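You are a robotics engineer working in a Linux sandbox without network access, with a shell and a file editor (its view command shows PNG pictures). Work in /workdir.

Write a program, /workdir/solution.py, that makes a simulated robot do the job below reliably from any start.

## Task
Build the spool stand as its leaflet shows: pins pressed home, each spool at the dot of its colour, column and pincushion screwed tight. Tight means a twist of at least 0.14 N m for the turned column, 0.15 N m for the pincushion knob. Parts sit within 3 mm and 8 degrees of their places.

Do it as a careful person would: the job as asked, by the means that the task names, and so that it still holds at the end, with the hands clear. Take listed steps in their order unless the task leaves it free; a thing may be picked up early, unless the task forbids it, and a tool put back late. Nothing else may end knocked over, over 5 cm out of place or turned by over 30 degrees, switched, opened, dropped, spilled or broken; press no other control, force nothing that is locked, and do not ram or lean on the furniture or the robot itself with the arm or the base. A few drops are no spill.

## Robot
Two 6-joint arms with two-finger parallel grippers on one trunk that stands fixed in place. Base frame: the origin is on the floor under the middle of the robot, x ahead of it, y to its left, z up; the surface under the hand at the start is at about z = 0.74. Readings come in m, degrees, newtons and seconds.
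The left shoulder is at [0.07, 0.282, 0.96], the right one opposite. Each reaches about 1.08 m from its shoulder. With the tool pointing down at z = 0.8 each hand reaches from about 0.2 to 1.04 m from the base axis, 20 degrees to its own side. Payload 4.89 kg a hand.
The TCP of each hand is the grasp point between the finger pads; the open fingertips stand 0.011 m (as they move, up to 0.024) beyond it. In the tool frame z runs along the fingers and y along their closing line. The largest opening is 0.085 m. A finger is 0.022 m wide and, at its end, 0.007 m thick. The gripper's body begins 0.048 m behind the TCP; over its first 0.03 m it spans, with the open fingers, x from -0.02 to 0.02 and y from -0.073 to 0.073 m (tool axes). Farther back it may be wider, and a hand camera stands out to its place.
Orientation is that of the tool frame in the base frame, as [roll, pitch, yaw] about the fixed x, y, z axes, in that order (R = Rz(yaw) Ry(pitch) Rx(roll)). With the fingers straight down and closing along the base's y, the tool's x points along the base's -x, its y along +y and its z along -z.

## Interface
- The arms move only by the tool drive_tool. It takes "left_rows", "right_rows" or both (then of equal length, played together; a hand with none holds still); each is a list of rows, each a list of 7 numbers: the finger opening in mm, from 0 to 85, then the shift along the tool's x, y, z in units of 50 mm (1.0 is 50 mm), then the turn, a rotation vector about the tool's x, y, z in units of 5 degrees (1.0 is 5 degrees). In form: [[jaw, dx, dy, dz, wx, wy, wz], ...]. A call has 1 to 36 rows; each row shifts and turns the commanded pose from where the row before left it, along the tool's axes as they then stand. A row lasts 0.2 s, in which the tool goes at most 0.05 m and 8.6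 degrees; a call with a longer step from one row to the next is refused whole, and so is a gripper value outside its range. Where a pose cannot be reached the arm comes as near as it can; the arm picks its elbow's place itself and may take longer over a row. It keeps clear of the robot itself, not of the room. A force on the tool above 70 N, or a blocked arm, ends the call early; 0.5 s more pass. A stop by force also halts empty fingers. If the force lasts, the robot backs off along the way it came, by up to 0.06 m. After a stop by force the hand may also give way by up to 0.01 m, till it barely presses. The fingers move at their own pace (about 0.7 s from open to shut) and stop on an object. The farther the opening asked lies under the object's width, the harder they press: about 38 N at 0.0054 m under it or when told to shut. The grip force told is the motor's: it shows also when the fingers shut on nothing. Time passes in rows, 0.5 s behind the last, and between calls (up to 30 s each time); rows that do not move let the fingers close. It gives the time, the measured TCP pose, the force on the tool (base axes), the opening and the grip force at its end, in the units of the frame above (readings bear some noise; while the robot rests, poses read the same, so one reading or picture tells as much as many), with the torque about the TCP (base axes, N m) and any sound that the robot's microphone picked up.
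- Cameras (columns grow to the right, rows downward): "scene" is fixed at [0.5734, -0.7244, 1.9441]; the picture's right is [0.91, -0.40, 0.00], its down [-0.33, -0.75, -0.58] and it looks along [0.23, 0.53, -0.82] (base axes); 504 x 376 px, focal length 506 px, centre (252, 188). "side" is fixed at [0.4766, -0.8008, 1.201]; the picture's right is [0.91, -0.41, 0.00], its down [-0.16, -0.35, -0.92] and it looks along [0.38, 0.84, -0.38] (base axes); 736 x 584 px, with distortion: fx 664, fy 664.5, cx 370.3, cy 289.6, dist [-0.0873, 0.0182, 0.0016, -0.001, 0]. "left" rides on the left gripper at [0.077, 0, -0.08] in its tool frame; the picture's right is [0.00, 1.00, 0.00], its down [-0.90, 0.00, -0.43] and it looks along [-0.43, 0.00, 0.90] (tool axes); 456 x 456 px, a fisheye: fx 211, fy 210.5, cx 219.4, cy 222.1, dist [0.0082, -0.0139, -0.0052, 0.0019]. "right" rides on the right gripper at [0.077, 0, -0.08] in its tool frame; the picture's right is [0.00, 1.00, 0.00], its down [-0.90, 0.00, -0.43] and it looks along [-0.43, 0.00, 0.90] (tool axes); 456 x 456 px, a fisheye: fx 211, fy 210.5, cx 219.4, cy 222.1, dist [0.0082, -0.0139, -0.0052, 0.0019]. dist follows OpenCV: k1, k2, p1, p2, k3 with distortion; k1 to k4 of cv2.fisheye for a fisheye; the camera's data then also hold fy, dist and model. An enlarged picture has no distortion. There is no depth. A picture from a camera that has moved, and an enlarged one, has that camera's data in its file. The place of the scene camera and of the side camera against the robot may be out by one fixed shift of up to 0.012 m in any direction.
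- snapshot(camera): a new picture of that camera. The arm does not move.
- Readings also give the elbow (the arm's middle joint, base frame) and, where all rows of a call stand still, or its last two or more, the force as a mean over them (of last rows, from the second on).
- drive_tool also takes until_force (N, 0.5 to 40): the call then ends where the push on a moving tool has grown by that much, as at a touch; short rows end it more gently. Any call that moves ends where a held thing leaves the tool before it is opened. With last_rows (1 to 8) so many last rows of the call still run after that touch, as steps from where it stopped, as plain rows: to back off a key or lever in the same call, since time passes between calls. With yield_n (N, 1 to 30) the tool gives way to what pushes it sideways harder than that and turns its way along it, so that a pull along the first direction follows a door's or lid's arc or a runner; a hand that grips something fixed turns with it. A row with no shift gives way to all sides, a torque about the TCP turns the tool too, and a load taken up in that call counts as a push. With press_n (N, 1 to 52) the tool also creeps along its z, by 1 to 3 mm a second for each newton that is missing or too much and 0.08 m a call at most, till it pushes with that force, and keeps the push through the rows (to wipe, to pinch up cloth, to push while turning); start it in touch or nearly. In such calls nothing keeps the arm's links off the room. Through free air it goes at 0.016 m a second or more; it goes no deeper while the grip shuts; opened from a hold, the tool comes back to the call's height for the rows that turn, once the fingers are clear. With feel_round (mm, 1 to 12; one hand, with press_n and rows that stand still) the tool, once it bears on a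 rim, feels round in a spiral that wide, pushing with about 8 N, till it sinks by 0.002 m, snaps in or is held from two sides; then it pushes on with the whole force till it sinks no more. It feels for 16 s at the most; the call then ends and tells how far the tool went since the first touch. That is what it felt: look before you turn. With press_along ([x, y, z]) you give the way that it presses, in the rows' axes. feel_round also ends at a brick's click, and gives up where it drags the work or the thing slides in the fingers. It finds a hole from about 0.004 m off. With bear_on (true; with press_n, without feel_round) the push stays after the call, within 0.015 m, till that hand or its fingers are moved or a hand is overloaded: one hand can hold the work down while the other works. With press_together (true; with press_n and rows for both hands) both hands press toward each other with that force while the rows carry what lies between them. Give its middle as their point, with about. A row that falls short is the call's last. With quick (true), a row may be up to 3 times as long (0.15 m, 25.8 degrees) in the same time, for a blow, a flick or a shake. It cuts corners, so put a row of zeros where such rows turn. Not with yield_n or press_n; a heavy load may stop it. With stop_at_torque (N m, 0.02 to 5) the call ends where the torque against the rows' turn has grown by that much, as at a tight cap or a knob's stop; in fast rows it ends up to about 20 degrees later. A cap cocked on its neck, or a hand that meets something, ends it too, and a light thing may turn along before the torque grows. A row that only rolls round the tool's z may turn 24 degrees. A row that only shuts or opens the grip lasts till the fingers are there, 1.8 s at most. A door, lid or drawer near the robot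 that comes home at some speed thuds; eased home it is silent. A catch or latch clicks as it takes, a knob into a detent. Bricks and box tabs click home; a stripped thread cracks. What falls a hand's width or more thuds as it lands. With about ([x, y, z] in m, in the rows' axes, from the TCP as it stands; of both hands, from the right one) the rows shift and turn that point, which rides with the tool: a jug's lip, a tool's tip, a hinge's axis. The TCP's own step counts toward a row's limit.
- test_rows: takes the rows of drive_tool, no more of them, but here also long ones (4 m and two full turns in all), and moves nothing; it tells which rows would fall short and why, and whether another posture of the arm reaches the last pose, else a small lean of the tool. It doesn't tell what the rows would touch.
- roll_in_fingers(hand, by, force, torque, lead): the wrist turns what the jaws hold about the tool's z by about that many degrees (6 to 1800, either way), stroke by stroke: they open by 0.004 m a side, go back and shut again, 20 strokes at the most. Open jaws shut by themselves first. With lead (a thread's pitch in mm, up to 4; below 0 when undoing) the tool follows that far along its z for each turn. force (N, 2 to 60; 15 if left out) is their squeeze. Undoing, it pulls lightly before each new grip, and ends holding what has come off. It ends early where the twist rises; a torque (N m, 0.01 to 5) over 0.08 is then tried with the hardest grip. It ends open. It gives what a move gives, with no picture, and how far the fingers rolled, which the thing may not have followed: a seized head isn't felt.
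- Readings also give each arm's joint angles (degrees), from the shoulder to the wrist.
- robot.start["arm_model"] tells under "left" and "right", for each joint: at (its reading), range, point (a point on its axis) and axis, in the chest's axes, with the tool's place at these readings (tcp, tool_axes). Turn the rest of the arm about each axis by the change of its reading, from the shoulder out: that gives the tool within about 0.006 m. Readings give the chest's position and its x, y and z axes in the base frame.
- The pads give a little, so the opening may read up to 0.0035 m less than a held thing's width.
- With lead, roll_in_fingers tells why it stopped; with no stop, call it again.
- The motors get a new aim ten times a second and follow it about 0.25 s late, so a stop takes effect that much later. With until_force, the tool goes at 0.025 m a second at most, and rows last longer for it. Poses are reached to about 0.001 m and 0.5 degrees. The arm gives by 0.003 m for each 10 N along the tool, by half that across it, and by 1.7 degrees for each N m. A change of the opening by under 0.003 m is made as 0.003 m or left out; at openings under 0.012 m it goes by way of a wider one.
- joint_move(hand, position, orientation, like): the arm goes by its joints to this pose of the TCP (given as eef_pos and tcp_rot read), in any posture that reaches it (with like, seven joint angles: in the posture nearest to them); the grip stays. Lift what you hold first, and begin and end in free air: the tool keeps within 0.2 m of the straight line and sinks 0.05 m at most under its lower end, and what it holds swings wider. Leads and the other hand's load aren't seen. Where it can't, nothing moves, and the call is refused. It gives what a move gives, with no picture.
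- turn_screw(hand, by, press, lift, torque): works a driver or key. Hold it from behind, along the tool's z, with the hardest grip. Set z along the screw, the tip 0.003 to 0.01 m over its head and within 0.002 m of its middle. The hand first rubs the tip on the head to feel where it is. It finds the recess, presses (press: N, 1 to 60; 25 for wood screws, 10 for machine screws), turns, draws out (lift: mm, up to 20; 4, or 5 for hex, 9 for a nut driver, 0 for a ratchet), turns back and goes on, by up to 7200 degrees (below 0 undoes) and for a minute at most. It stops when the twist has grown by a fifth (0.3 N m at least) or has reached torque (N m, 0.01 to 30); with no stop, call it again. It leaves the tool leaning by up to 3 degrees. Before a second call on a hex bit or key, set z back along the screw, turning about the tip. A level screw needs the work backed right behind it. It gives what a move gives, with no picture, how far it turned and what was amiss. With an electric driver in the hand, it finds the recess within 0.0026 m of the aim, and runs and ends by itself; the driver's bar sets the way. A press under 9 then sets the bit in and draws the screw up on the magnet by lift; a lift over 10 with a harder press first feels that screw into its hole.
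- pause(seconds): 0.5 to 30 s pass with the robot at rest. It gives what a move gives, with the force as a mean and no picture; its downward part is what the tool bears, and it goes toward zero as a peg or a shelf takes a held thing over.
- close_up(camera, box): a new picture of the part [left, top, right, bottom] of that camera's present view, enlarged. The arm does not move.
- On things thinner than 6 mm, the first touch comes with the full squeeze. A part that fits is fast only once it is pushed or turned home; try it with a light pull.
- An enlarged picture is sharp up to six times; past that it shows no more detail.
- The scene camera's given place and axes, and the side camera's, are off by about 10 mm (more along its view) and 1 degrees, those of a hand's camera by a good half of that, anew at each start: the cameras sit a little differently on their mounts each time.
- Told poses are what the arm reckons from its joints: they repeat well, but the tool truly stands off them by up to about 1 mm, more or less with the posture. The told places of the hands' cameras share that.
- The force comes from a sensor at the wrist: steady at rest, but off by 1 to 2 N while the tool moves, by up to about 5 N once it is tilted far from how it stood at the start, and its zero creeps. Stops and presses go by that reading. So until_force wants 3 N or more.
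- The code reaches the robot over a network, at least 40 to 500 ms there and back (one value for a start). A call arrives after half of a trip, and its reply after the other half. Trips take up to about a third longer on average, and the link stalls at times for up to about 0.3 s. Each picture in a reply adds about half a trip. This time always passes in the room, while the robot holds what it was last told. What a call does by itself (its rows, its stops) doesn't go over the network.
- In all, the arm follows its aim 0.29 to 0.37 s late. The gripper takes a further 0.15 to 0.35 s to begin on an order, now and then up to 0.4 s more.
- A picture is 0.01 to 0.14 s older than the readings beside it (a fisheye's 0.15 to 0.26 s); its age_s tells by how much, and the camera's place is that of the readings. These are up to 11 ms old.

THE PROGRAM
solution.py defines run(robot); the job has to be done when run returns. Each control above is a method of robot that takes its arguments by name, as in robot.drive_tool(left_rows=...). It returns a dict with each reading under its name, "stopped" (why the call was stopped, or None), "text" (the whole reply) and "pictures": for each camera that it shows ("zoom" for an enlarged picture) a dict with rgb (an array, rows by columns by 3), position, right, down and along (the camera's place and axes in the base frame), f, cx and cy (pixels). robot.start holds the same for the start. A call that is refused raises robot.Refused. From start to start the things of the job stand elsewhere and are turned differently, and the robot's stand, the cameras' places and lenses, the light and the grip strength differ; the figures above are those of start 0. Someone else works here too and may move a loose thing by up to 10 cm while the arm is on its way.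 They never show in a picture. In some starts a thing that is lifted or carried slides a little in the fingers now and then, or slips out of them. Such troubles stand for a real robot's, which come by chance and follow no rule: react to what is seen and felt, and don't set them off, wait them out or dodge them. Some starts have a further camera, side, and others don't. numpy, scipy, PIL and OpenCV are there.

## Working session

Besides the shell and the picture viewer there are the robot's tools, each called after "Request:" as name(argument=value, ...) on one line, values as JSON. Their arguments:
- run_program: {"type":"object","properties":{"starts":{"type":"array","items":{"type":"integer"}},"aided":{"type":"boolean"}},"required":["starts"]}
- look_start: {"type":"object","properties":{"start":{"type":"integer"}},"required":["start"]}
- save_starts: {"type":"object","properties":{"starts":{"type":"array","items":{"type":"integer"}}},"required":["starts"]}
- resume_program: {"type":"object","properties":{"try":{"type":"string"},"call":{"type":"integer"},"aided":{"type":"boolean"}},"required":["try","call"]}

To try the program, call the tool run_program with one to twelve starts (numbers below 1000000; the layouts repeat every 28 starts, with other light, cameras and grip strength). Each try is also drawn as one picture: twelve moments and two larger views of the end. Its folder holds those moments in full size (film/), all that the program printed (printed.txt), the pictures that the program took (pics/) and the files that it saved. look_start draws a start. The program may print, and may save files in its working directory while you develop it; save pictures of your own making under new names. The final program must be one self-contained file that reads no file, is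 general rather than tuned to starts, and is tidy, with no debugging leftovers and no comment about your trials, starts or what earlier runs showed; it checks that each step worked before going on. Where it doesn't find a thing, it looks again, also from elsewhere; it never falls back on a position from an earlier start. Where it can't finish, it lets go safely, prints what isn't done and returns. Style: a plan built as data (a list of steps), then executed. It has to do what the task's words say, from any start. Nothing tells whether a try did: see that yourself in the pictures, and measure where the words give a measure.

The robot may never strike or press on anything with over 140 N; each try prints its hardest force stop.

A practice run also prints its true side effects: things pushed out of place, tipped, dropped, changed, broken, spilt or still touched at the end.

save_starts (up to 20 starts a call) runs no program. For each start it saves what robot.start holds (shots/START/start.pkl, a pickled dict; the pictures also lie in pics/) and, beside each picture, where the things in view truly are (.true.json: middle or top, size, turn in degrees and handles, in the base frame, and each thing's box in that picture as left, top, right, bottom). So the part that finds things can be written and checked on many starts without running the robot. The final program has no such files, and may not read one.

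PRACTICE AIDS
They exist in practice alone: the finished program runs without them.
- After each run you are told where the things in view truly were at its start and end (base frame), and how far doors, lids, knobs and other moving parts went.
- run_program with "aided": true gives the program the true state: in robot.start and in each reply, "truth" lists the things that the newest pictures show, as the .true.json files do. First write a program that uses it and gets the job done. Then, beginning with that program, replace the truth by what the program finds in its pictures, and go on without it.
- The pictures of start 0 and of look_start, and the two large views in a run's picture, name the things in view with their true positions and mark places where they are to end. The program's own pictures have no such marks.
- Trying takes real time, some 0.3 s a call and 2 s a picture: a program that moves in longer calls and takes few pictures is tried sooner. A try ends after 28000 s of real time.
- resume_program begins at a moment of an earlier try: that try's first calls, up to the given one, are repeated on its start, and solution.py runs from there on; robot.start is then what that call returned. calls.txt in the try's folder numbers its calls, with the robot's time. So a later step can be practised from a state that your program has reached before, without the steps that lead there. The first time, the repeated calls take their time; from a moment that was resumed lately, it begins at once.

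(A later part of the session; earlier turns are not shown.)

Request:
run_program(starts=[634,635,636,637,638,639,640,641,642,643,644,645], aided=false)

```text
start 634: the program ran to its end; ended at 1379 s after 490 calls; force stops 0; side effects: none; picture: runs/029_start634/film.png
truly, at the start (base frame, m): spool stand base middle [0.702, 0.06, 0.758], turned 111.0 degrees; red quilting spool middle [0.93, -0.25, 0.765], turned -101.0 degrees; yellow quilting spool middle [0.82, -0.103, 0.765], turned 87.0 degrees; green quilting spool middle [0.798, -0.386, 0.765], turned -91.0 degrees; blue quilting spool middle [0.978, -0.082, 0.765], turned 57.0 degrees; pink quilting spool middle [0.69, -0.198, 0.765], turned 145.0 degrees; bobbin deck middle [0.996, 0.372, 0.753], turned -125.0 degrees; steel thimble middle [0.878, -0.116, 0.751], turned -10.0 degrees; full bobbin middle [0.873, 0.012, 0.746], turned 85.0 degrees; full bobbin middle [0.767, -0.271, 0.746], turned 74.0 degrees; turned column middle [0.959, 0.204, 0.756], turned 16.0 degrees; pincushion knob middle [0.905, -0.401, 0.759], turned -35.0 degrees; brass spool pin middle [0.771, 0.389, 0.781], turned 168.0 degrees; brass spool pin middle [0.763, 0.35, 0.781], turned 168.0 degrees; brass spool pin middle [0.755, 0.311, 0.781], turned 168.0 degrees; brass spool pin middle [0.746, 0.272, 0.781], turned 168.0 degrees
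truly, at the end (base frame, m): spool stand base middle [0.705, 0.062, 0.758], turned 110.0 degrees; red quilting spool middle [0.755, 0.081, 0.789], turned -51.0 degrees; yellow quilting spool middle [0.703, 0.116, 0.789], turned 14.0 degrees; green quilting spool middle [0.653, 0.077, 0.789], turned -62.0 degrees; blue quilting spool middle [0.674, 0.018, 0.789], turned 113.0 degrees; pink quilting spool middle [0.739, 0.02, 0.789], turned -101.0 degrees; bobbin deck middle [0.705, 0.063, 0.892], turned 110.0 degrees; steel thimble middle [0.745, 0.077, 0.898], turned -6.0 degrees; full bobbin middle [0.698, 0.021, 0.893], turned 150.0 degrees; full bobbin middle [0.672, 0.09, 0.893], turned 34.0 degrees; turned column middle [0.705, 0.062, 0.84], turned 26.0 degrees; pincushion knob middle [0.705, 0.062, 0.924], turned -17.0 degrees; brass spool pin middle [0.756, 0.081, 0.785], turned -40.0 degrees; brass spool pin middle [0.703, 0.116, 0.785], turned 32.0 degrees; brass spool pin middle [0.653, 0.077, 0.785], turned -136.0 degrees; brass spool pin middle [0.675, 0.017, 0.785], turned -94.0 degrees
The spool stand is built.

start 635: the program ran to its end; ended at 1774 s after 697 calls; force stops 0; side effects: none; picture: runs/029_start635/film.png
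truly, at the start (base frame, m): spool stand base middle [0.661, 0.164, 0.758], turned -68.0 degrees; red quilting spool middle [0.901, -0.23, 0.765], turned -41.0 degrees; yellow quilting spool middle [0.705, -0.011, 0.765], turned -175.0 degrees; green quilting spool middle [0.791, -0.237, 0.765], turned 166.0 degrees; blue quilting spool middle [0.794, -0.044, 0.765], turned 62.0 degrees; pink quilting spool middle [0.664, -0.092, 0.765], turned -152.0 degrees; bobbin deck middle [0.912, 0.469, 0.753], turned -112.0 degrees; steel thimble middle [0.885, -0.297, 0.751], turned 120.0 degrees; full bobbin middle [0.954, 0.079, 0.746], turned -121.0 degrees; full bobbin middle [0.849, -0.203, 0.746], turned -156.0 degrees; turned column middle [0.927, 0.194, 0.756], turned -67.0 degrees; pincushion knob middle [1.028, -0.319, 0.759], turned 96.0 degrees; brass spool pin middle [0.728, 0.482, 0.781], turned -157.0 degrees; brass spool pin middle [0.743, 0.445, 0.781], turned -157.0 degrees; brass spool pin middle [0.759, 0.408, 0.781], turned -157.0 degrees; brass spool pin middle [0.774, 0.371, 0.781], turned -157.0 degrees
truly, at the end (base frame, m): spool stand base middle [0.643, 0.131, 0.758], turned -70.0 degrees; red quilting spool middle [0.592, 0.113, 0.789], turned -6.0 degrees; yellow quilting spool middle [0.645, 0.078, 0.789], turned -98.0 degrees; green quilting spool middle [0.695, 0.117, 0.789], turned -29.0 degrees; blue quilting spool middle [0.673, 0.177, 0.789], turned 73.0 degrees; pink quilting spool middle [0.609, 0.174, 0.789], turned 141.0 degrees; bobbin deck middle [0.643, 0.132, 0.892], turned -71.0 degrees; steel thimble middle [0.603, 0.118, 0.898], turned 122.0 degrees; full bobbin middle [0.675, 0.103, 0.893], turned 35.0 degrees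; full bobbin middle [0.651, 0.174, 0.893], turned -77.0 degrees; turned column middle [0.643, 0.131, 0.84], turned 38.0 degrees; pincushion knob middle [0.643, 0.131, 0.924], turned 113.0 degrees; brass spool pin middle [0.609, 0.174, 0.785], turned 158.0 degrees; brass spool pin middle [0.673, 0.177, 0.785], turned 26.0 degrees; brass spool pin middle [0.695, 0.117, 0.791], turned 34.0 degrees; brass spool pin middle [0.645, 0.078, 0.785], turned -28.0 degrees
column: the fingers missed the column
pin 3: the pin 3 does not go in
thimble: the thimble slipped out of the fingers
The spool stand is built.

start 636: the program ran to its end; ended at 1405 s after 494 calls; force stops 0; side effects: none; picture: runs/029_start636/film.png
truly, at the start (base frame, m): spool stand base middle [0.811, 0.177, 0.758], turned 8.0 degrees; red quilting spool middle [0.753, -0.065, 0.765], turned 147.0 degrees; yellow quilting spool middle [0.88, -0.009, 0.765], turned -71.0 degrees; green quilting spool middle [0.811, -0.193, 0.765], turned 150.0 degrees; blue quilting spool middle [0.74, 0.037, 0.765], turned 165.0 degrees; pink quilting spool middle [0.916, -0.153, 0.765], turned -125.0 degrees; bobbin deck middle [1.018, 0.359, 0.753], turned -115.0 degrees; steel thimble middle [0.864, -0.211, 0.751], turned -105.0 degrees; full bobbin middle [0.862, -0.075, 0.746], turned -156.0 degrees; full bobbin middle [0.955, 0.037, 0.746], turned 25.0 degrees; turned column middle [0.869, 0.306, 0.816], turned 176.0 degrees; pincushion knob middle [0.674, -0.155, 0.759], turned 120.0 degrees; brass spool pin middle [0.802, 0.476, 0.781], turned -176.0 degrees; brass spool pin middle [0.805, 0.436, 0.781], turned -176.0 degrees; brass spool pin middle [0.808, 0.396, 0.781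], turned -176.0 degrees; brass spool pin middle [0.81, 0.356, 0.781], turned -176.0 degrees
truly, at the end (base frame, m): spool stand base middle [0.642, 0.125, 0.758], turned 8.0 degrees; red quilting spool middle [0.649, 0.071, 0.789], turned -121.0 degrees; yellow quilting spool middle [0.695, 0.115, 0.789], turned 143.0 degrees; green quilting spool middle [0.668, 0.173, 0.789], turned 92.0 degrees; blue quilting spool middle [0.605, 0.164, 0.789], turned 163.0 degrees; pink quilting spool middle [0.593, 0.102, 0.789], turned -115.0 degrees; bobbin deck middle [0.642, 0.124, 0.892], turned 9.0 degrees; steel thimble middle [0.649, 0.083, 0.898], turned -6.0 degrees; full bobbin middle [0.676, 0.151, 0.893], turned 93.0 degrees; full bobbin middle [0.603, 0.14, 0.893], turned 19.0 degrees; turned column middle [0.642, 0.125, 0.84], turned 153.0 degrees; pincushion knob middle [0.642, 0.125, 0.924], turned 110.0 degrees; brass spool pin middle [0.594, 0.102, 0.785], turned -139.0 degrees; brass spool pin middle [0.605, 0.164, 0.785], turned 104.0 degrees; brass spool pin middle [0.668, 0.173, 0.785], turned 32.0 degrees; brass spool pin middle [0.695, 0.115, 0.785], turned -40.0 degrees
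pin 5: the pin 5 slipped out of the fingers
The spool stand is built.

start 637: the program ran to its end; ended at 1421 s after 542 calls; force stops 0; side effects: none; picture: runs/029_start637/film.png
truly, at the start (base frame, m): spool stand base middle [0.85, 0.029, 0.758], turned -85.0 degrees; red quilting spool middle [0.693, -0.195, 0.765], turned -138.0 degrees; yellow quilting spool middle [0.686, 0.001, 0.765], turned 167.0 degrees; green quilting spool middle [0.727, -0.331, 0.765], turned 141.0 degrees; blue quilting spool middle [0.891, -0.159, 0.765], turned -17.0 degrees; pink quilting spool middle [0.832, -0.224, 0.765], turned -57.0 degrees; bobbin deck middle [0.902, 0.345, 0.753], turned -114.0 degrees; steel thimble middle [0.634, 0.038, 0.751], turned -42.0 degrees; full bobbin middle [0.82, -0.138, 0.746], turned -82.0 degrees; full bobbin middle [0.754, -0.117, 0.746], turned -159.0 degrees; turned column middle [0.848, 0.165, 0.756], turned 0.0 degrees; pincushion knob middle [0.99, 0.127, 0.759], turned -12.0 degrees; brass spool pin middle [0.703, 0.369, 0.781], turned 157.0 degrees; brass spool pin middle [0.688, 0.332, 0.781], turned 157.0 degrees; brass spool pin middle [0.673, 0.295, 0.781], turned 157.0 degrees; brass spool pin middle [0.657, 0.258, 0.781], turned 157.0 degrees
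truly, at the end (base frame, m): spool stand base middle [0.739, 0.002, 0.758], turned -86.0 degrees; red quilting spool middle [0.685, -0.001, 0.789], turned -134.0 degrees; yellow quilting spool middle [0.726, -0.051, 0.789], turned -101.0 degrees; green quilting spool middle [0.785, -0.026, 0.789], turned -71.0 degrees; blue quilting spool middle [0.781, 0.037, 0.789], turned -22.0 degrees; pink quilting spool middle [0.719, 0.052, 0.789], turned -126.0 degrees; bobbin deck middle [0.739, 0.002, 0.892], turned -86.0 degrees; steel thimble middle [0.696, -0.001, 0.898], turned -24.0 degrees; full bobbin middle [0.763, -0.034, 0.893], turned -138.0 degrees; full bobbin middle [0.758, 0.04, 0.893], turned 127.0 degrees; turned column middle [0.739, 0.002, 0.84], turned 29.0 degrees; pincushion knob middle [0.739, 0.002, 0.924], turned -44.0 degrees; brass spool pin middle [0.685, -0.002, 0.785], turned 57.0 degrees; brass spool pin middle [0.726, -0.05, 0.785], turned 136.0 degrees; brass spool pin middle [0.785, -0.027, 0.785], turned 118.0 degrees; brass spool pin middle [0.78, 0.037, 0.785], turned -20.0 degrees
column: the fingers missed the column
The spool stand is built.

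start 638: the program ran to its end; ended at 1046 s after 436 calls; force stops 0; side effects: none; picture: runs/029_start638/film.png
truly, at the start (base frame, m): spool stand base middle [0.796, 0.052, 0.758], turned -1.0 degrees; red quilting spool middle [0.936, -0.316, 0.765], turned 45.0 degrees; yellow quilting spool middle [0.754, -0.117, 0.765], turned -68.0 degrees; green quilting spool middle [0.822, -0.242, 0.765], turned -173.0 degrees; blue quilting spool middle [0.861, -0.094, 0.765], turned 44.0 degrees; pink quilting spool middle [0.705, -0.191, 0.765], turned -20.0 degrees; bobbin deck middle [0.939, 0.332, 0.753], turned 97.0 degrees; steel thimble middle [0.777, -0.172, 0.751], turned -167.0 degrees; full bobbin middle [1.017, -0.249, 0.746], turned 49.0 degrees; full bobbin middle [0.9, -0.242, 0.746], turned 21.0 degrees; turned column middle [1.025, 0.176, 0.756], turned -50.0 degrees; pincushion knob middle [0.957, 0.02, 0.759], turned 135.0 degrees; brass spool pin middle [0.729, 0.391, 0.781], turned -159.0 degrees; brass spool pin middle [0.743, 0.353, 0.781], turned -159.0 degrees; brass spool pin middle [0.757, 0.316, 0.781], turned -159.0 degrees; brass spool pin middle [0.771, 0.278, 0.781], turned -159.0 degrees
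truly, at the end (base frame, m): spool stand base middle [0.742, -0.001, 0.758], turned -2.0 degrees; red quilting spool middle [0.936, -0.316, 0.765], turned 45.0 degrees; yellow quilting spool middle [0.754, -0.117, 0.765], turned -68.0 degrees; green quilting spool middle [0.822, -0.242, 0.765], turned -173.0 degrees; blue quilting spool middle [0.861, -0.094, 0.765], turned 44.0 degrees; pink quilting spool middle [0.705, -0.191, 0.765], turned -20.0 degrees; bobbin deck middle [0.939, 0.332, 0.753], turned 97.0 degrees; steel thimble middle [0.777, -0.172, 0.751], turned -167.0 degrees; full bobbin middle [1.017, -0.249, 0.746], turned 49.0 degrees; full bobbin middle [0.9, -0.242, 0.746], turned 21.0 degrees; turned column middle [0.742, -0.001, 0.84], turned -29.0 degrees; pincushion knob middle [0.957, 0.02, 0.759], turned 135.0 degrees; brass spool pin middle [0.729, 0.391, 0.781], turned -159.0 degrees; brass spool pin middle [0.743, 0.353, 0.781], turned -159.0 degrees; brass spool pin middle [0.757, 0.316, 0.781], turned -159.0 degrees; brass spool pin middle [0.771, 0.278, 0.781], turned -159.0 degrees
pin 1: the pin 1 does not go in
pin 1: the pin 1 does not go in
pin 1: the pin 1 does not go in
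pin 1: the pin 1 does not go in
pin 1: the pin 1 does not go in
pin 1: the fingers missed the pin 1
pin 1: the pin 1 lies otherwise than it seemed to
Not done: pin 1, pin 2, pin 3, pin 4, pin 5, red spool, yellow spool, green spool, blue spool, pink spool, deck, knob, bobbin 1, bobbin 2, thimble

start 639: the program ran to its end; ended at 1534 s after 525 calls; force stops 0; side effects: none; picture: runs/029_start639/film.png
truly, at the start (base frame, m): spool stand base middle [0.878, 0.049, 0.758], turned -69.0 degrees; red quilting spool middle [0.935, -0.234, 0.765], turned -75.0 degrees; yellow quilting spool middle [0.713, 0.019, 0.765], turned 66.0 degrees; green quilting spool middle [0.74, -0.332, 0.765], turned 131.0 degrees; blue quilting spool middle [0.9, -0.159, 0.765], turned -32.0 degrees; pink quilting spool middle [0.988, -0.104, 0.765], turned -153.0 degrees; bobbin deck middle [1.108, 0.347, 0.753], turned 180.0 degrees; steel thimble middle [0.717, -0.102, 0.751], turned -99.0 degrees; full bobbin middle [0.821, -0.42, 0.746], turned 133.0 degrees; full bobbin middle [0.725, -0.151, 0.746], turned -159.0 degrees; turned column middle [1.091, 0.157, 0.756], turned -37.0 degrees; pincushion knob middle [0.842, -0.283, 0.759], turned -81.0 degrees; brass spool pin middle [0.922, 0.384, 0.781], turned 175.0 degrees; brass spool pin middle [0.919, 0.344, 0.781], turned 175.0 degrees; brass spool pin middle [0.916, 0.304, 0.781], turned 175.0 degrees; brass spool pin middle [0.912, 0.264, 0.781], turned 175.0 degrees
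truly, at the end (base frame, m): spool stand base middle [0.734, 0.011, 0.758], turned -71.0 degrees; red quilting spool middle [0.683, -0.007, 0.789], turned -56.0 degrees; yellow quilting spool middle [0.736, -0.043, 0.789], turned 126.0 degrees; green quilting spool middle [0.786, -0.005, 0.789], turned 144.0 degrees; blue quilting spool middle [0.765, 0.055, 0.789], turned -22.0 degrees; pink quilting spool middle [0.701, 0.053, 0.789], turned 140.0 degrees; bobbin deck middle [0.735, 0.01, 0.892], turned -71.0 degrees; steel thimble middle [0.694, -0.004, 0.898], turned -154.0 degrees; full bobbin middle [0.743, 0.053, 0.893], turned -133.0 degrees; full bobbin middle [0.767, -0.018, 0.893], turned 115.0 degrees; turned column middle [0.734, 0.011, 0.84], turned 31.0 degrees; pincushion knob middle [0.734, 0.011, 0.924], turned -81.0 degrees; brass spool pin middle [0.701, 0.054, 0.785], turned 143.0 degrees; brass spool pin middle [0.765, 0.055, 0.785], turned 26.0 degrees; brass spool pin middle [0.786, -0.005, 0.785], turned 74.0 degrees; brass spool pin middle [0.735, -0.043, 0.785], turned -178.0 degrees
The spool stand is built.

start 640: the program ran to its end; ended at 4 s after 1 calls; force stops 0; side effects: none; picture: runs/029_start640/film.png
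truly, at the start (base frame, m): spool stand base middle [0.717, 0.0, 0.758], turned 34.0 degrees; red quilting spool middle [0.923, -0.337, 0.765], turned 164.0 degrees; yellow quilting spool middle [0.879, -0.11, 0.765], turned 170.0 degrees; green quilting spool middle [0.867, -0.376, 0.765], turned 160.0 degrees; blue quilting spool middle [0.825, -0.168, 0.765], turned 169.0 degrees; pink quilting spool middle [0.784, -0.299, 0.765], turned -87.0 degrees; bobbin deck middle [0.968, 0.339, 0.753], turned -161.0 degrees; steel thimble middle [0.926, 0.038, 0.751], turned -92.0 degrees; full bobbin middle [0.624, -0.298, 0.746], turned -94.0 degrees; full bobbin middle [0.642, -0.186, 0.746], turned 82.0 degrees; turned column middle [0.918, 0.172, 0.756], turned 121.0 degrees; pincushion knob middle [1.057, -0.423, 0.759], turned 92.0 degrees; brass spool pin middle [0.778, 0.331, 0.781], turned 167.0 degrees; brass spool pin middle [0.769, 0.292, 0.781], turned 167.0 degrees; brass spool pin middle [0.76, 0.253, 0.781], turned 167.0 degrees; brass spool pin middle [0.752, 0.214, 0.781], turned 167.0 degrees
truly, at the end (base frame, m): spool stand base middle [0.717, 0.0, 0.758], turned 34.0 degrees; red quilting spool middle [0.923, -0.337, 0.765], turned 164.0 degrees; yellow quilting spool middle [0.879, -0.11, 0.765], turned 170.0 degrees; green quilting spool middle [0.867, -0.376, 0.765], turned 160.0 degrees; blue quilting spool middle [0.825, -0.168, 0.765], turned 169.0 degrees; pink quilting spool middle [0.784, -0.299, 0.765], turned -87.0 degrees; bobbin deck middle [0.968, 0.339, 0.753], turned -161.0 degrees; steel thimble middle [0.926, 0.038, 0.751], turned -92.0 degrees; full bobbin middle [0.624, -0.298, 0.746], turned -94.0 degrees; full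 bobbin middle [0.642, -0.186, 0.746], turned 82.0 degrees; turned column middle [0.918, 0.172, 0.756], turned 121.0 degrees; pincushion knob middle [1.057, -0.423, 0.759], turned 92.0 degrees; brass spool pin middle [0.778, 0.331, 0.781], turned 167.0 degrees; brass spool pin middle [0.769, 0.292, 0.781], turned 167.0 degrees; brass spool pin middle [0.76, 0.253, 0.781], turned 167.0 degrees; brass spool pin middle [0.752, 0.214, 0.781], turned 167.0 degrees
base: no free way for the arm
base: no free way for the arm
base: no free way for the arm
base: no free way for the arm
base: no free way for the arm
base: no free way for the arm
base: no free way for the arm
Not done: base, column, pin 1, pin 2, pin 3, pin 4, pin 5, red spool, yellow spool, green spool, blue spool, pink spool, deck, knob, bobbin 1, bobbin 2, thimble
no free way for the arm

start 641: the program ran to its end; ended at 1366 s after 539 calls; force stops 0; side effects: none; picture: runs/029_start641/film.png
truly, at the start (base frame, m): spool stand base middle [0.737, -0.005, 0.758], turned 137.0 degrees; red quilting spool middle [0.738, -0.309, 0.765], turned 37.0 degrees; yellow quilting spool middle [0.711, -0.176, 0.765], turned 153.0 degrees; green quilting spool middle [0.802, -0.463, 0.765], turned 89.0 degrees; blue quilting spool middle [0.794, -0.177, 0.765], turned -138.0 degrees; pink quilting spool middle [0.805, -0.249, 0.765], turned -55.0 degrees; bobbin deck middle [0.889, 0.341, 0.753], turned 4.0 degrees; steel thimble middle [0.827, -0.333, 0.751], turned 179.0 degrees; full bobbin middle [0.99, -0.404, 0.746], turned 70.0 degrees; full bobbin middle [0.976, -0.093, 0.746], turned 79.0 degrees; turned column middle [0.975, 0.183, 0.756], turned 3.0 degrees; pincushion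 knob middle [0.89, -0.438, 0.759], turned 94.0 degrees; brass spool pin middle [0.774, 0.352, 0.781], turned 160.0 degrees; brass spool pin middle [0.76, 0.315, 0.781], turned 160.0 degrees; brass spool pin middle [0.746, 0.277, 0.781], turned 160.0 degrees; brass spool pin middle [0.732, 0.24, 0.781], turned 160.0 degrees
truly, at the end (base frame, m): spool stand base middle [0.736, -0.008, 0.758], turned 137.0 degrees; red quilting spool middle [0.772, 0.032, 0.789], turned -36.0 degrees; yellow quilting spool middle [0.709, 0.04, 0.789], turned 153.0 degrees; green quilting spool middle [0.683, -0.019, 0.789], turned 130.0 degrees; blue quilting spool middle [0.729, -0.062, 0.789], turned -69.0 degrees; pink quilting spool middle [0.785, -0.03, 0.789], turned 100.0 degrees; bobbin deck middle [0.736, -0.008, 0.892], turned 137.0 degrees; steel thimble middle [0.766, 0.024, 0.898], turned -129.0 degrees; full bobbin middle [0.694, 0.001, 0.893], turned 58.0 degrees; full bobbin middle [0.749, -0.049, 0.893], turned 171.0 degrees; turned column middle [0.736, -0.008, 0.84], turned 103.0 degrees; pincushion knob middle [0.736, -0.008, 0.924], turned 109.0 degrees; brass spool pin middle [0.772, 0.032, 0.785], turned 1.0 degrees; brass spool pin middle [0.709, 0.04, 0.785], turned 59.0 degrees; brass spool pin middle [0.683, -0.018, 0.785], turned 72.0 degrees; brass spool pin middle [0.729, -0.061, 0.785], turned 143.0 degrees
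column: the fingers touched something beside the column
thimble: the thimble slipped out of the fingers
The spool stand is built.

start 642: the program ran to its end; ended at 1349 s after 531 calls; force stops 0; side effects: none; picture: runs/029_start642/film.png
truly, at the start (base frame, m): spool stand base middle [0.875, 0.023, 0.758], turned -134.0 degrees; red quilting spool middle [0.848, -0.256, 0.765], turned 8.0 degrees; yellow quilting spool middle [0.723, -0.176, 0.765], turned -164.0 degrees; green quilting spool middle [0.716, -0.325, 0.765], turned -96.0 degrees; blue quilting spool middle [0.867, -0.131, 0.765], turned -174.0 degrees; pink quilting spool middle [0.747, -0.241, 0.765], turned 129.0 degrees; bobbin deck middle [0.777, 0.367, 0.753], turned -100.0 degrees; steel thimble middle [0.66, -0.097, 0.751], turned 50.0 degrees; full bobbin middle [0.944, -0.179, 0.746], turned -78.0 degrees; full bobbin middle [0.684, -0.419, 0.746], turned -169.0 degrees; turned column middle [0.859, 0.199, 0.756], turned -132.0 degrees; pincushion knob middle [0.994, -0.349, 0.759], turned 65.0 degrees; brass spool pin middle [0.707, 0.233, 0.781], turned 148.0 degrees; brass spool pin middle [0.686, 0.199, 0.781], turned 148.0 degrees; brass spool pin middle [0.664, 0.166, 0.781], turned 148.0 degrees; brass spool pin middle [0.643, 0.132, 0.781], turned 148.0 degrees
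truly, at the end (base frame, m): spool stand base middle [0.74, -0.001, 0.758], turned -136.0 degrees; red quilting spool middle [0.702, 0.038, 0.789], turned -8.0 degrees; yellow quilting spool middle [0.692, -0.025, 0.789], turned -153.0 degrees; green quilting spool middle [0.747, -0.055, 0.789], turned 1.0 degrees; blue quilting spool middle [0.793, -0.011, 0.789], turned -169.0 degrees; pink quilting spool middle [0.766, 0.046, 0.789], turned 160.0 degrees; bobbin deck middle [0.74, -0.002, 0.892], turned -136.0 degrees; steel thimble middle [0.711, 0.029, 0.898], turned -11.0 degrees; full bobbin middle [0.782, 0.009, 0.893], turned -64.0 degrees; full bobbin middle [0.729, -0.043, 0.893], turned -76.0 degrees; turned column middle [0.74, -0.001, 0.84], turned -2.0 degrees; pincushion knob middle [0.74, -0.001, 0.924], turned 78.0 degrees; brass spool pin middle [0.702, 0.038, 0.785], turned 74.0 degrees; brass spool pin middle [0.691, -0.025, 0.785], turned 115.0 degrees; brass spool pin middle [0.747, -0.055, 0.785], turned 158.0 degrees; brass spool pin middle [0.793, -0.011, 0.785], turned -130.0 degrees
bobbin 1: the fingers missed the bobbin 1
The spool stand is built.

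start 643: the program ran to its end; ended at 1403 s after 514 calls; force stops 0; side effects: none; picture: runs/029_start643/film.png
truly, at the start (base frame, m): spool stand base middle [0.759, 0.045, 0.758], turned -5.0 degrees; red quilting spool middle [0.951, -0.165, 0.765], turned 156.0 degrees; yellow quilting spool middle [0.799, -0.12, 0.765], turned -154.0 degrees; green quilting spool middle [0.721, -0.276, 0.765], turned -96.0 degrees; blue quilting spool middle [0.938, -0.229, 0.765], turned -109.0 degrees; pink quilting spool middle [0.797, -0.262, 0.765], turned -44.0 degrees; bobbin deck middle [1.05, 0.147, 0.753], turned 176.0 degrees; steel thimble middle [0.849, -0.121, 0.751], turned -128.0 degrees; full bobbin middle [0.981, 0.023, 0.746], turned -28.0 degrees; full bobbin middle [0.882, -0.256, 0.746], turned 84.0 degrees; turned column middle [0.928, 0.155, 0.756], turned -32.0 degrees; pincushion knob middle [0.916, -0.334, 0.759], turned 179.0 degrees; brass spool pin middle [0.761, 0.393, 0.781], turned -169.0 degrees; brass spool pin middle [0.768, 0.354, 0.781], turned -169.0 degrees; brass spool pin middle [0.776, 0.315, 0.781], turned -169.0 degrees; brass spool pin middle [0.784, 0.276, 0.781], turned -169.0 degrees
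truly, at the end (base frame, m): spool stand base middle [0.722, 0.028, 0.758], turned -6.0 degrees; red quilting spool middle [0.717, -0.026, 0.789], turned -164.0 degrees; yellow quilting spool middle [0.772, 0.006, 0.789], turned -12.0 degrees; green quilting spool middle [0.758, 0.068, 0.789], turned -78.0 degrees; blue quilting spool middle [0.694, 0.074, 0.789], turned -133.0 degrees; pink quilting spool middle [0.669, 0.016, 0.789], turned -31.0 degrees; bobbin deck middle [0.722, 0.027, 0.892], turned -6.0 degrees; steel thimble middle [0.717, -0.015, 0.898], turned -59.0 degrees; full bobbin middle [0.687, 0.052, 0.893], turned -20.0 degrees; full bobbin middle [0.761, 0.045, 0.893], turned 108.0 degrees; turned column middle [0.722, 0.028, 0.84], turned 49.0 degrees; pincushion knob middle [0.722, 0.028, 0.924], turned -176.0 degrees; brass spool pin middle [0.669, 0.016, 0.785], turned 162.0 degrees; brass spool pin middle [0.695, 0.074, 0.785], turned 89.0 degrees; brass spool pin middle [0.758, 0.068, 0.785], turned 18.0 degrees; brass spool pin middle [0.771, 0.006, 0.785], turned -174.0 degrees
The spool stand is built.

start 644: the program ran to its end; ended at 1465 s after 511 calls; force stops 0; side effects: none; picture: runs/029_start644/film.png
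truly, at the start (base frame, m): spool stand base middle [0.893, 0.123, 0.758], turned -1.0 degrees; red quilting spool middle [0.961, -0.248, 0.765], turned -79.0 degrees; yellow quilting spool middle [0.796, -0.033, 0.765], turned -30.0 degrees; green quilting spool middle [0.815, -0.36, 0.765], turned 114.0 degrees; blue quilting spool middle [1.001, -0.064, 0.765], turned 19.0 degrees; pink quilting spool middle [0.872, -0.211, 0.765], turned 103.0 degrees; bobbin deck middle [0.999, 0.407, 0.753], turned -83.0 degrees; steel thimble middle [0.937, -0.182, 0.751], turned 77.0 degrees; full bobbin middle [0.859, -0.153, 0.746], turned 53.0 degrees; full bobbin middle [0.98, -0.334, 0.746], turned 164.0 degrees; turned column middle [0.898, 0.296, 0.756], turned 153.0 degrees; pincushion knob middle [0.744, 0.068, 0.759], turned -40.0 degrees; brass spool pin middle [0.773, 0.422, 0.781], turned 178.0 degrees; brass spool pin middle [0.772, 0.382, 0.781], turned 178.0 degrees; brass spool pin middle [0.77, 0.342, 0.781], turned 178.0 degrees; brass spool pin middle [0.768, 0.302, 0.781], turned 178.0 degrees
truly, at the end (base frame, m): spool stand base middle [0.704, 0.056, 0.758], turned -2.0 degrees; red quilting spool middle [0.701, 0.002, 0.789], turned -21.0 degrees; yellow quilting spool middle [0.755, 0.038, 0.789], turned -35.0 degrees; green quilting spool middle [0.737, 0.099, 0.789], turned 136.0 degrees; blue quilting spool middle [0.674, 0.101, 0.789], turned -37.0 degrees; pink quilting spool middle [0.652, 0.042, 0.789], turned 119.0 degrees; bobbin deck middle [0.704, 0.056, 0.892], turned -2.0 degrees; steel thimble middle [0.702, 0.013, 0.898], turned 165.0 degrees; full bobbin middle [0.742, 0.076, 0.893], turned 65.0 degrees; full bobbin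 middle [0.667, 0.078, 0.893], turned 132.0 degrees; turned column middle [0.704, 0.056, 0.84], turned -18.0 degrees; pincushion knob middle [0.704, 0.056, 0.924], turned -63.0 degrees; brass spool pin middle [0.652, 0.041, 0.785], turned 152.0 degrees; brass spool pin middle [0.674, 0.101, 0.785], turned 94.0 degrees; brass spool pin middle [0.737, 0.099, 0.785], turned 22.0 degrees; brass spool pin middle [0.755, 0.038, 0.785], turned -110.0 degrees
base: the knob is not where it was
The spool stand is built.

start 645: the program ran to its end; ended at 1437 s after 510 calls; force stops 0; side effects: none; picture: runs/029_start645/film.png
truly, at the start (base frame, m): spool stand base middle [0.84, -0.063, 0.758], turned 175.0 degrees; red quilting spool middle [0.988, -0.328, 0.765], turned -96.0 degrees; yellow quilting spool middle [0.646, -0.235, 0.765], turned 122.0 degrees; green quilting spool middle [0.852, -0.323, 0.765], turned -114.0 degrees; blue quilting spool middle [0.858, -0.267, 0.765], turned -169.0 degrees; pink quilting spool middle [0.735, -0.373, 0.765], turned 137.0 degrees; bobbin deck middle [0.901, 0.353, 0.753], turned 37.0 degrees; steel thimble middle [1.012, -0.196, 0.751], turned 138.0 degrees; full bobbin middle [0.659, -0.115, 0.746], turned -7.0 degrees; full bobbin middle [0.849, -0.416, 0.746], turned 55.0 degrees; turned column middle [1.026, 0.037, 0.756], turned 82.0 degrees; pincushion knob middle [0.845, -0.502, 0.759], turned -28.0 degrees; brass spool pin middle [0.725, 0.254, 0.781], turned -167.0 degrees; brass spool pin middle [0.734, 0.215, 0.781], turned -167.0 degrees; brass spool pin middle [0.743, 0.177, 0.781], turned -167.0 degrees; brass spool pin middle [0.752, 0.138, 0.781], turned -167.0 degrees
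truly, at the end (base frame, m): spool stand base middle [0.734, -0.032, 0.758], turned 172.0 degrees; red quilting spool middle [0.741, 0.022, 0.789], turned -165.0 degrees; yellow quilting spool middle [0.685, -0.008, 0.789], turned 127.0 degrees; green quilting spool middle [0.696, -0.071, 0.789], turned -8.0 degrees; blue quilting spool middle [0.759, -0.08, 0.789], turned -51.0 degrees; pink quilting spool middle [0.787, -0.022, 0.789], turned 177.0 degrees; bobbin deck middle [0.734, -0.032, 0.892], turned 170.0 degrees; steel thimble middle [0.741, 0.01, 0.898], turned 24.0 degrees; full bobbin middle [0.694, -0.047, 0.893], turned -32.0 degrees; full bobbin middle [0.767, -0.06, 0.893], turned 31.0 degrees; turned column middle [0.734, -0.032, 0.84], turned 23.0 degrees; pincushion knob middle [0.734, -0.032, 0.924], turned -11.0 degrees; brass spool pin middle [0.787, -0.023, 0.785], turned -50.0 degrees; brass spool pin middle [0.759, -0.079, 0.785], turned -152.0 degrees; brass spool pin middle [0.696, -0.071, 0.785], turned -74.0 degrees; brass spool pin middle [0.686, -0.008, 0.785], turned -116.0 degrees
The spool stand is built.
```

```bash
cd /workdir; ls runs/029_start638 | head; ls runs/029_start638/pics | wc -l; cat runs/029_start640/calls.txt | cut -c1-600; ls runs/029_start640/pics; sed -n 1,87p src/p4_bench.py; sed -n 163,420p src/p4_bench.py
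```

```text
calls.txt
film
film.png
pics
printed.txt
solution.py
370
1 4.4 s drive_tool
000_left.json
000_left.png
000_right.json
000_right.png
000_scene.json
000_scene.png
000_side.json
000_side.png


# ---------------------------------------------------------------- knowing where things are

THINGS = {
    "leaflet": LEAFLET, "base": BASE, "rack": RACK, "column": COLUMN, "deck": DECK,
    **{f"pin {number}": PIN for number in range(1, 6)},
    **{f"{colour} spool": shape for colour, shape in SPOOLS.items()},
    "knob": KNOB, "bobbin 1": BOBBIN, "bobbin 2": BOBBIN, "thimble": THIMBLE}
LANDMARKS = ("leaflet", "base", "rack", "column")
# The flat tops on which a part that has slipped may come to lie.
LEDGES = {BASE: 24 * MM, DECK: 7.8 * MM, RACK: 26 * MM}

# Where the left camera stands for a survey, and the tool's tilt; the right one stands opposite.
VIEWPOINTS = [((0.38, 0.26, 1.22), -25 * DEG), ((0.64, 0.26, 1.16), 0.0), ((0.78, 0.20, 1.16), -6 * DEG),
              ((0.44, 0.26, 1.16), 0.0)]
PARKING = np.array([0.36, 0.44, 1.30])


def grid(xs, ys, zs):
    return np.array(list(itertools.product(xs, ys, zs)))


class Bench:
    """The hands and the things, and the looking that keeps their places true."""

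    def __init__(self, robot):
        self.hands = [Hand(robot, "left", 1), Hand(robot, "right", -1)]
        self.things = {name: Thing(name, shape) for name, shape in THINGS.items()}
        for pin, slot in zip((thing for thing in self.things.values() if thing.shape is PIN), RACK_SLOTS):
            pin.host, pin.seat = self.things["rack"], slot
        self.things["column"].upset = True
        self.detours = itertools.cycle(25 * MM * circle(7)[[3, 0, 4, 1, 5, 2, 6]])
        self.sides = [-0.44, 0.44]

    def others(self, *things):
        return [other for other in self.things.values() if other.pose is not None and other not in things]

    def with_riders(self, thing):
        return [thing] + [other for other in self.things.values() if other.rides_on(thing)]

    def seat_of(self, step):
        return step.seat if step.host is None else self.things[step.host].pose @ step.seat

    def cloud(self, *things):
        """Points on everything but these things and the hands' loads, and on the walls that may stand beside them."""
        known = self.others(*things, *(hand.load for hand in self.hands))
        sides = min(self.sides) - 0.22, max(self.sides) + 0.22
        walls = grid(np.arange(0.2, 1.3, 0.05), sides, np.arange(TABLE, 1.5, 0.05))
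        return np.concatenate([walls] + [carry(other.pose, other.shape.cloud) for other in known])

    def floor(self):
        """The height above which an empty hand travels, clear of any part that is not where it is thought to be."""
        return TABLE + (COLUMN.height + 10 * MM if self.things["column"].pose is None else 65 * MM)

    def park(self, hand):
        if not hand.parked:
            hand.travel(shift(*PARKING * [1, hand.side, 1]) @ hand_axes(math.pi, 0), self.cloud(), self.floor())
            hand.parked = True

    def fly(self, hand, goal):
        """Brings a hand to a pose above the things, with the other hand out of its way."""
        self.park(next(other for other in self.hands if other is not hand))
        hand.parked = False
        hand.travel(goal, self.cloud(), self.floor())

    def fit(self, view, thing, spread, reach, guess=np.eye(4), pivot=None):
        """Corrects a thing's pose by a view, beginning with a guessed motion; returns whether it then fits."""
        pose, pivot = guess @ thing.pose, shift(*thing.middle) if pivot is None else pivot
        motion, share = refine(view, bodies_of(thing.shape.solids, pose), bulk_of(self.others(thing)), pivot, spread,
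                               max(4.0, reach / view.pixel_size(thing.middle)))
        if share > FITS:
            thing.put(motion @ pose, thing.host)
        return share > FITS

    def follow(self, view, thing, swing=10.5):
        """Finds a thing that may be pushed a little and turned by so many degrees; returns whether it is there."""
        ticks, angles = np.arange(-14, 15) * 0.75 * MM, np.arange(-swing, swing + 1, 1.5) * DEG
        offsets, pivot = grid(ticks, ticks, [0.0]), shift(*thing.middle)
        guess = likeliest(view, bodies_of(thing.shape.solids, thing.pose), bulk_of(self.others(thing)),
                          swung(np.eye(4), pivot, angles), offsets,
                          log_chances(np.minimum(np.abs(angles), 10 * DEG), offsets, 5 * DEG, 5 * MM))
        found = self.fit(view, thing, thing.shape.freedom(thing.pose) * [0.3, 0.3, 0.5, 0, 0, 0.3], 1.5 * MM, guess)
        if thing.host:
            thing.centre_host()
        return found

            return []
        pins = [other for other in self.others(thing) if other.shape is PIN]
        return [slot for slot in RACK_SLOTS if all(distance(rack.pose @ slot, pin.pose) > 20 * MM for pin in pins)]

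    def survey(self, names=THINGS, anew=False):
        """Finds the things on the table, from further viewpoints while any is in doubt, and never twice alike."""
        scores = {self.things[name]: 0.0 for name in names if self.things[name].host is None}
        detour = next(self.detours)
        for eye, tilt in VIEWPOINTS:
            views = []
            for hand in self.hands:
                self.fly(hand, hand.camera_at((eye + detour) * [1, hand.side, 1], hand_axes(math.pi, tilt)))
                if not hand.load and hand.opening < WIDEST:
                    hand.set_opening(WIDEST)
                views.append(hand.panorama())
                if hand.table_colour is None:
                    top = grid(np.arange(0.58, 1, 0.015), np.arange(-0.4, 0.4, 0.025), [TABLE])
                    hand.table_colour = views[-1].median(top)
            for thing in [thing for thing, score in scores.items() if score < SURE]:
                score, pose = self.recognise(views, thing, anew)
                if score > max(LIKELY, scores[thing]):
                    scores[thing] = score
                    swapped = thing.shape is RACK and thing.pose is not None and pose[:, 0] @ thing.pose[:, 0] < 0
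                    thing.put(pose @ turn(z=math.pi * swapped))
                    self.sides.append(pose[1, 3])
            if min(scores.values()) >= SURE:
                break

    def calibration_poses(self, hand, count=6):
        """Poses from which a hand's camera faces the base in ways as different as the arm allows."""
        options = list(self.vantages(hand, self.things["base"].middle))
        if len(options) < count:
            raise Trouble(f"the {hand.name} camera cannot get round the base")
        chosen = [min(options, key=lambda option: option[0])]
        while len(chosen) < count:
            chosen.append(max(options, key=lambda option: min(
                np.linalg.norm(rotation_between(option[1], tool)) for _, tool in chosen)))
        return [tool for _, tool in sorted(chosen, key=lambda option: option[0])]

    def calibrate(self, hand):
        """Finds how a hand's camera sits on its mount, from views of the base's dots."""
        base, sightings = self.things["base"], []
        dots = np.array([solid.place[:3, 3] + UP * solid.z[-1] for solid in BASE.solids[2:]])
        for tool in self.calibration_poses(hand):
            self.fly(hand, tool)
            view = hand.look(base.middle, 0.125)
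            seen = base_in(view, base)
            if seen is not None:
                sightings.append((view, seen))
        if len(sightings) < 4:
            raise Trouble(f"the {hand.name} camera did not see the base well")
        spread = np.array([6 * MM, 6 * MM, 12 * MM] + [0.6 * DEG] * 3 + [1 * MM, 30 * MM, 30 * MM, 20 * DEG])

        def unpack(values):
            error = values * spread
            return (shift(*error[:3]) @ turn(*error[3:6]), error[6],
                    shift(*base.pose[:2, 3] + error[7:9], TABLE) @ turn(z=heading(sightings[0][1][:, 0]) + error[9]))

        def misses(values):
            lens, height, pose = unpack(values)
            return np.concatenate([values] + [
                (view.project(carry(pose, dots), raised(view.told, height) @ lens)
                 - view.project(carry(seen, dots))).ravel() for view, seen in sightings])

        lens, height, pose = unpack(least_squares(misses, np.zeros(len(spread)), loss="soft_l1", f_scale=1.5).x)
        hand.pose, hand.aim = (raised(tool, height - hand.height_error) for tool in (hand.pose, hand.aim))
        hand.lens_error, hand.height_error = lens, height
        base.put(pose)
```

```bash
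cd /workdir; cat src/p3_hand.py; sed -n 150,175p runs/029_start638/calls.txt | cut -c1-400
```

```text
# ---------------------------------------------------------------- room to move

def box_corners(boxes):
    picks = np.array(list(itertools.product((0, 1), repeat=3)))
    return boxes[:, picks, np.arange(3)].reshape(-1, 3)


def clearance(tool, boxes, cloud, floor=TABLE, links=()):
    """The least distance of boxes in the tool frame, and of the arm's links, from a cloud and a floor."""
    least = carry(tool, box_corners(boxes))[:, 2].min() - floor
    local = carry(inverse(tool), cloud)
    local = local[((local > boxes.min((0, 1)) - 30 * MM) & (local < boxes.max((0, 1)) + 30 * MM)).all(axis=1)]
    if len(local):
        outside = np.maximum(np.maximum(boxes[:, :1] - local, local - boxes[:, 1:]), 0)
        least = min(least, math.sqrt((outside ** 2).sum(axis=-1).min()))
    for start, end, radius in links:
        lowest = min(start[2], end[2]) - radius - 10 * MM
        least = min(least, lowest - TABLE)
        near = cloud[cloud[:, 2] > lowest - 30 * MM] - start
        if len(near):
            link = end - start
            nearest = np.clip(near @ link / (link @ link), 0, 1)[:, None] * link
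            least = min(least, np.linalg.norm(near - nearest, axis=1).min() - radius - 10 * MM)
    return least


def sweep(side, first, last, step):
    """The postures on the way from one to another, at most a step and 8 degrees apart."""
    count = 1
    while True:
        postures = np.linspace(first, last, count + 1)
        tools = [arm_at(side, joints)[0] for joints in postures]
        longest = max(max(distance(a, b) / step, np.linalg.norm(rotation_between(a, b)) / (8 * DEG))
                      for a, b in zip(tools, tools[1:]))
        if longest <= 1 and np.abs(last - first).max() <= count * 12 * DEG:
            return list(postures[1:])
        count = max(count + 1, math.ceil(count * longest))


def headroom(side, joints, lowest, boxes, cloud, floor):
    """The least rise of a posture, from the lowest up, at which the arm stands clear of everything."""
    rises, rooms = lowest + np.arange(22) * 15 * MM, []
    for rise in rises:
        tool, links = arm_at(side, lifted(joints, rise))
        rooms.append(clearance(tool, boxes, cloud, floor, links))
        if rooms[-1] > 18 * MM:
            return rise
    if max(rooms) < 4 * MM:
        raise Trouble("no free way for the arm")
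    return rises[np.argmax(np.array(rooms) > max(rooms) - 3 * MM)]


def route(side, start, goal, boxes, cloud, floor, loaded):
    """Poses that lead up from the start, across above everything and down to the goal; a load goes slow and low."""
    first, last = posture(side, start), joints_for(side, goal, spare=0)
    if last is None:
        raise Trouble("a pose is out of reach")
    stations = [first] + sweep(side, first, last, 25 * MM if loaded else 40 * MM)
    levels = np.array([arm_at(side, joints)[0][2, 3] for joints in stations])
    floor, lowest = (TABLE, levels.min() - levels) if loaded else (floor, 0 * levels)
    lowest[[0, -1]] = 0
    needs = levels + [headroom(side, joints, low, boxes, cloud, floor) for joints, low in zip(stations, lowest)]
    apart = np.abs(np.subtract.outer(*[np.arange(len(needs))] * 2))
    heights = (needs - 40 * MM * np.maximum(apart - 1, 0)).max(axis=1)
    rises = np.minimum(np.maximum.accumulate(heights), np.maximum.accumulate(heights[::-1])[::-1]) - levels

    def climb(joints, rise):
        return [lifted(joints, height) for height in np.linspace(0, rise, math.ceil(rise / (40 * MM)) + 1)]

    postures = (climb(first, rises[0]) + [lifted(joints, rise) for joints, rise in zip(stations, rises)]
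                + climb(last, rises[-1])[::-1])
    return [arm_at(side, joints)[0] for a, b in zip(postures, postures[1:]) for joints in sweep(side, a, b, 48 * MM)]


# ---------------------------------------------------------------- the hands

GIVE = 0.42 * MM


class Hand:
    """One arm with its gripper and camera.

    pose is the tool's measured pose and aim the commanded one, from which the rows count.
    """

    def __init__(self, robot, name, side):
        self.robot, self.name, self.side = robot, name, side
        self.height_error, self.lens_error, self.table_colour = 0.0, np.eye(4), None
        self.force_zero, self.torque_zero = np.zeros(3), np.zeros(3)
        self.read(robot.start)
        self.aim, self.arrivals, self.opening = self.pose, 0, WIDEST
        self.fisheye = robot.start["pictures"][name]
        self.mount = inverse(self.pose) @ camera_pose(self.fisheye)
        self.load, self.grasp, self.parked = None, None, False

    def read(self, reply):
        axes = Rotation.from_euler("xyz", reply[f"{self.name}_tcp_rot"], degrees=True).as_matrix()
        self.pose = raised(frame(axes, reply[f"{self.name}_eef_pos"]), self.height_error)
        self.force = reply.get(f"{self.name}_mean force", reply[f"{self.name}_ft_force"]) - self.force_zero
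        self.torque = reply[f"{self.name}_ft_torque"] - self.torque_zero
        self.gap = reply[f"{self.name}_finger_gap"]
        self.roll = self.side * reply[f"{self.name}_joint angles"][6] * DEG
        self.heard = str(reply.get("heard") or "")

    def drive(self, poses, rest=2, free=True, **options):
        """Plays one row for each pose and rests; returns why the robot stopped, or None."""
        poses = [self.aim] + list(poses)
        poses += poses[-1:] * rest
        rows = [[round(float(value), 6) for value in (self.opening / MM, *((inverse(a) @ b)[:3, 3] / (50 * MM)),
                                                      *(rotation_between(a, b) / (5 * DEG)))]
                for a, b in zip(poses, poses[1:])]
        for first in range(0, len(rows), 36):
            try:
                reply = self.robot.drive_tool(**{f"{self.name}_rows": rows[first:first + 36]}, **options)
            except self.robot.Refused as refusal:
                raise Trouble(f"the robot refused a move: {refusal}") from refusal
            self.read(reply)
            self.aim = self.pose if reply["stopped"] else poses[min(first + 36, len(rows))]
            self.mind_load(reply["stopped"] or "")
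            if reply["stopped"]:
                self.arrivals = 0
                return reply["stopped"]
        if free:
            self.arrivals = 1 if distance(self.aim, self.pose) > 2 * MM else min(self.arrivals + 1, 5)
            self.aim = blend(self.aim, self.pose, 1 / self.arrivals)
        return None

    def mind_load(self, stopped):
        if self.load and self.opening == 0 and ("left the tool" in stopped or self.gap < 0.5 * self.grasp.width):
            lost, self.load = self.load, None
            lost.lose()
            raise Trouble(f"the {lost.name} slipped out of the fingers")

    def line(self, goal, step=30 * MM, **options):
        angle = np.linalg.norm(rotation_between(self.aim, goal))
        count = max(1, math.ceil(max(distance(self.aim, goal) / step, angle / (8 * DEG))))
        return self.drive([blend(self.aim, goal, (k + 1) / count) for k in range(count)], **options)

    def go(self, goal, **options):
        """A straight move that nothing may stop."""
        stopped = self.line(goal, **options)
        if stopped:
            raise Trouble(f"the {self.name} hand was stopped: {stopped}")

    def travel(self, goal, cloud, floor):
        boxes = gripper_boxes(max(self.gap, self.opening))
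        if self.load:
            points = carry(self.load.seat, self.load.shape.cloud)
            boxes = np.concatenate([boxes, [[points.min(axis=0), points.max(axis=0)]]])
        stopped = self.drive(route(self.side, self.aim, goal, boxes, cloud, floor, bool(self.load)))
        if stopped or distance(self.pose, goal) > 8 * MM:
            raise Trouble(f"the {self.name} hand did not arrive: {stopped}")

    def set_opening(self, opening):
        self.opening = min(opening, WIDEST)
        self.drive([], rest=1, free=False)

    def tare(self):
        """Takes what the wrist feels in free air as its zero."""
        self.drive([], rest=3, free=False)
        self.force_zero, self.torque_zero = self.force_zero + self.force, self.torque_zero + self.torque
        self.force, self.torque = np.zeros(3), np.zeros(3)

    def press(self, force, poses=(), rest=8, **options):
        """Pushes straight down with this force while the rows play; returns why it stopped, or None."""
        stopped = self.drive(poses, rest, free=False, press_n=float(max(1.0, force + self.force_zero[2])),
                             press_along=[float(value) for value in -self.aim[2, :3]], **options)
        self.aim, self.arrivals = self.pose, 0
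        return stopped

    def stir(self, radius):
        """Circles under a light push, so that what the hand holds can find its hole."""
        middle = self.aim
        self.press(4, [shift(*radius * spoke) @ middle for spoke in circle(12)] + [middle], rest=1)

    def ease(self):
        """Takes the push off what the hand presses on."""
        for _ in range(3):
            if self.force[2] < 2.0:
                break
            self.drive([raised(self.aim, min(self.force[2], 25) * GIVE)], free=False)
            self.aim, self.arrivals = self.pose, 0

    def picture(self, low, high):
        """An enlarged picture of the rays between two corners, given as slopes in the camera's axes."""
        (left, top), (right, bottom), (u, v) = low, high, (np.array(low) + high) / 2
        window = np.array([[left, v], [u, top], [right, v], [u, bottom]])
        pixels = (unit(window) * np.arctan(np.linalg.norm(window, axis=1, keepdims=True)) * self.fisheye["f"]
                  + [self.fisheye["cx"], self.fisheye["cy"]])
        box = np.clip(pixels[np.arange(4), [0, 1, 0, 1]], 0, len(self.fisheye["rgb"]))
        try:
            return self.robot.close_up(camera=self.name, box=[round(value) for value in box])["pictures"]["zoom"]
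        except self.robot.Refused as refusal:
            raise Trouble(f"the robot refused a picture: {refusal}") from refusal

    def look(self, middle, radius):
        """A view of a ball round a point."""
        local = carry(inverse(self.pose @ self.mount @ self.lens_error), middle)
        half = radius * np.linalg.norm(local) / local[2] ** 2
        return View(self.picture(local[:2] / local[2] - half, local[:2] / local[2] + half), self)

    def panorama(self):
        """A wide view of all that lies before the fingers."""
        centres = [np.array(centre) for centre in itertools.product((-0.54, 0.0, 0.54), (-0.52, 0.0))]
        return View(stitched([self.picture(centre - 0.33, centre + 0.33) for centre in centres]), self)

    def camera_at(self, eye, axes):
        """The tool's pose with these axes that puts the camera at the eye."""
        return frame(axes[:3, :3], np.array(eye) - axes[:3, :3] @ self.mount[:3, 3])
150 475.6 s drive_tool
151 478.1 s drive_tool
152 480.7 s drive_tool
153 483.2 s drive_tool
154 485.8 s drive_tool
155 487.3 s drive_tool
156 488.8 s drive_tool
157 490.4 s drive_tool
158 492.7 s drive_tool
159 493.0 s close_up
160 503.1 s drive_tool
161 503.4 s close_up
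162 505.2 s drive_tool
163 509.3 s drive_tool
164 510.9 s drive_tool
165 512.8 s drive_tool
166 518.9 s drive_tool
167 519.2 s close_up
168 520.9 s close_up
169 523.2 s drive_tool
170 524.8 s drive_tool
171 527.3 s drive_tool
172 530.0 s drive_tool
173 530.2 s close_up
174 531.6 s close_up
175 533.8 s drive_tool
```

Request:
save_starts(starts=[640,638,635])

```text
shots/640: start.pkl, pics/000_scene.true.json, pics/000_right.true.json, pics/000_left.true.json, pics/000_side.true.json
shots/638: start.pkl, pics/000_scene.true.json, pics/000_right.true.json, pics/000_left.true.json, pics/000_side.true.json
shots/635: start.pkl, pics/000_scene.true.json, pics/000_right.true.json, pics/000_left.true.json, pics/000_side.true.json
```

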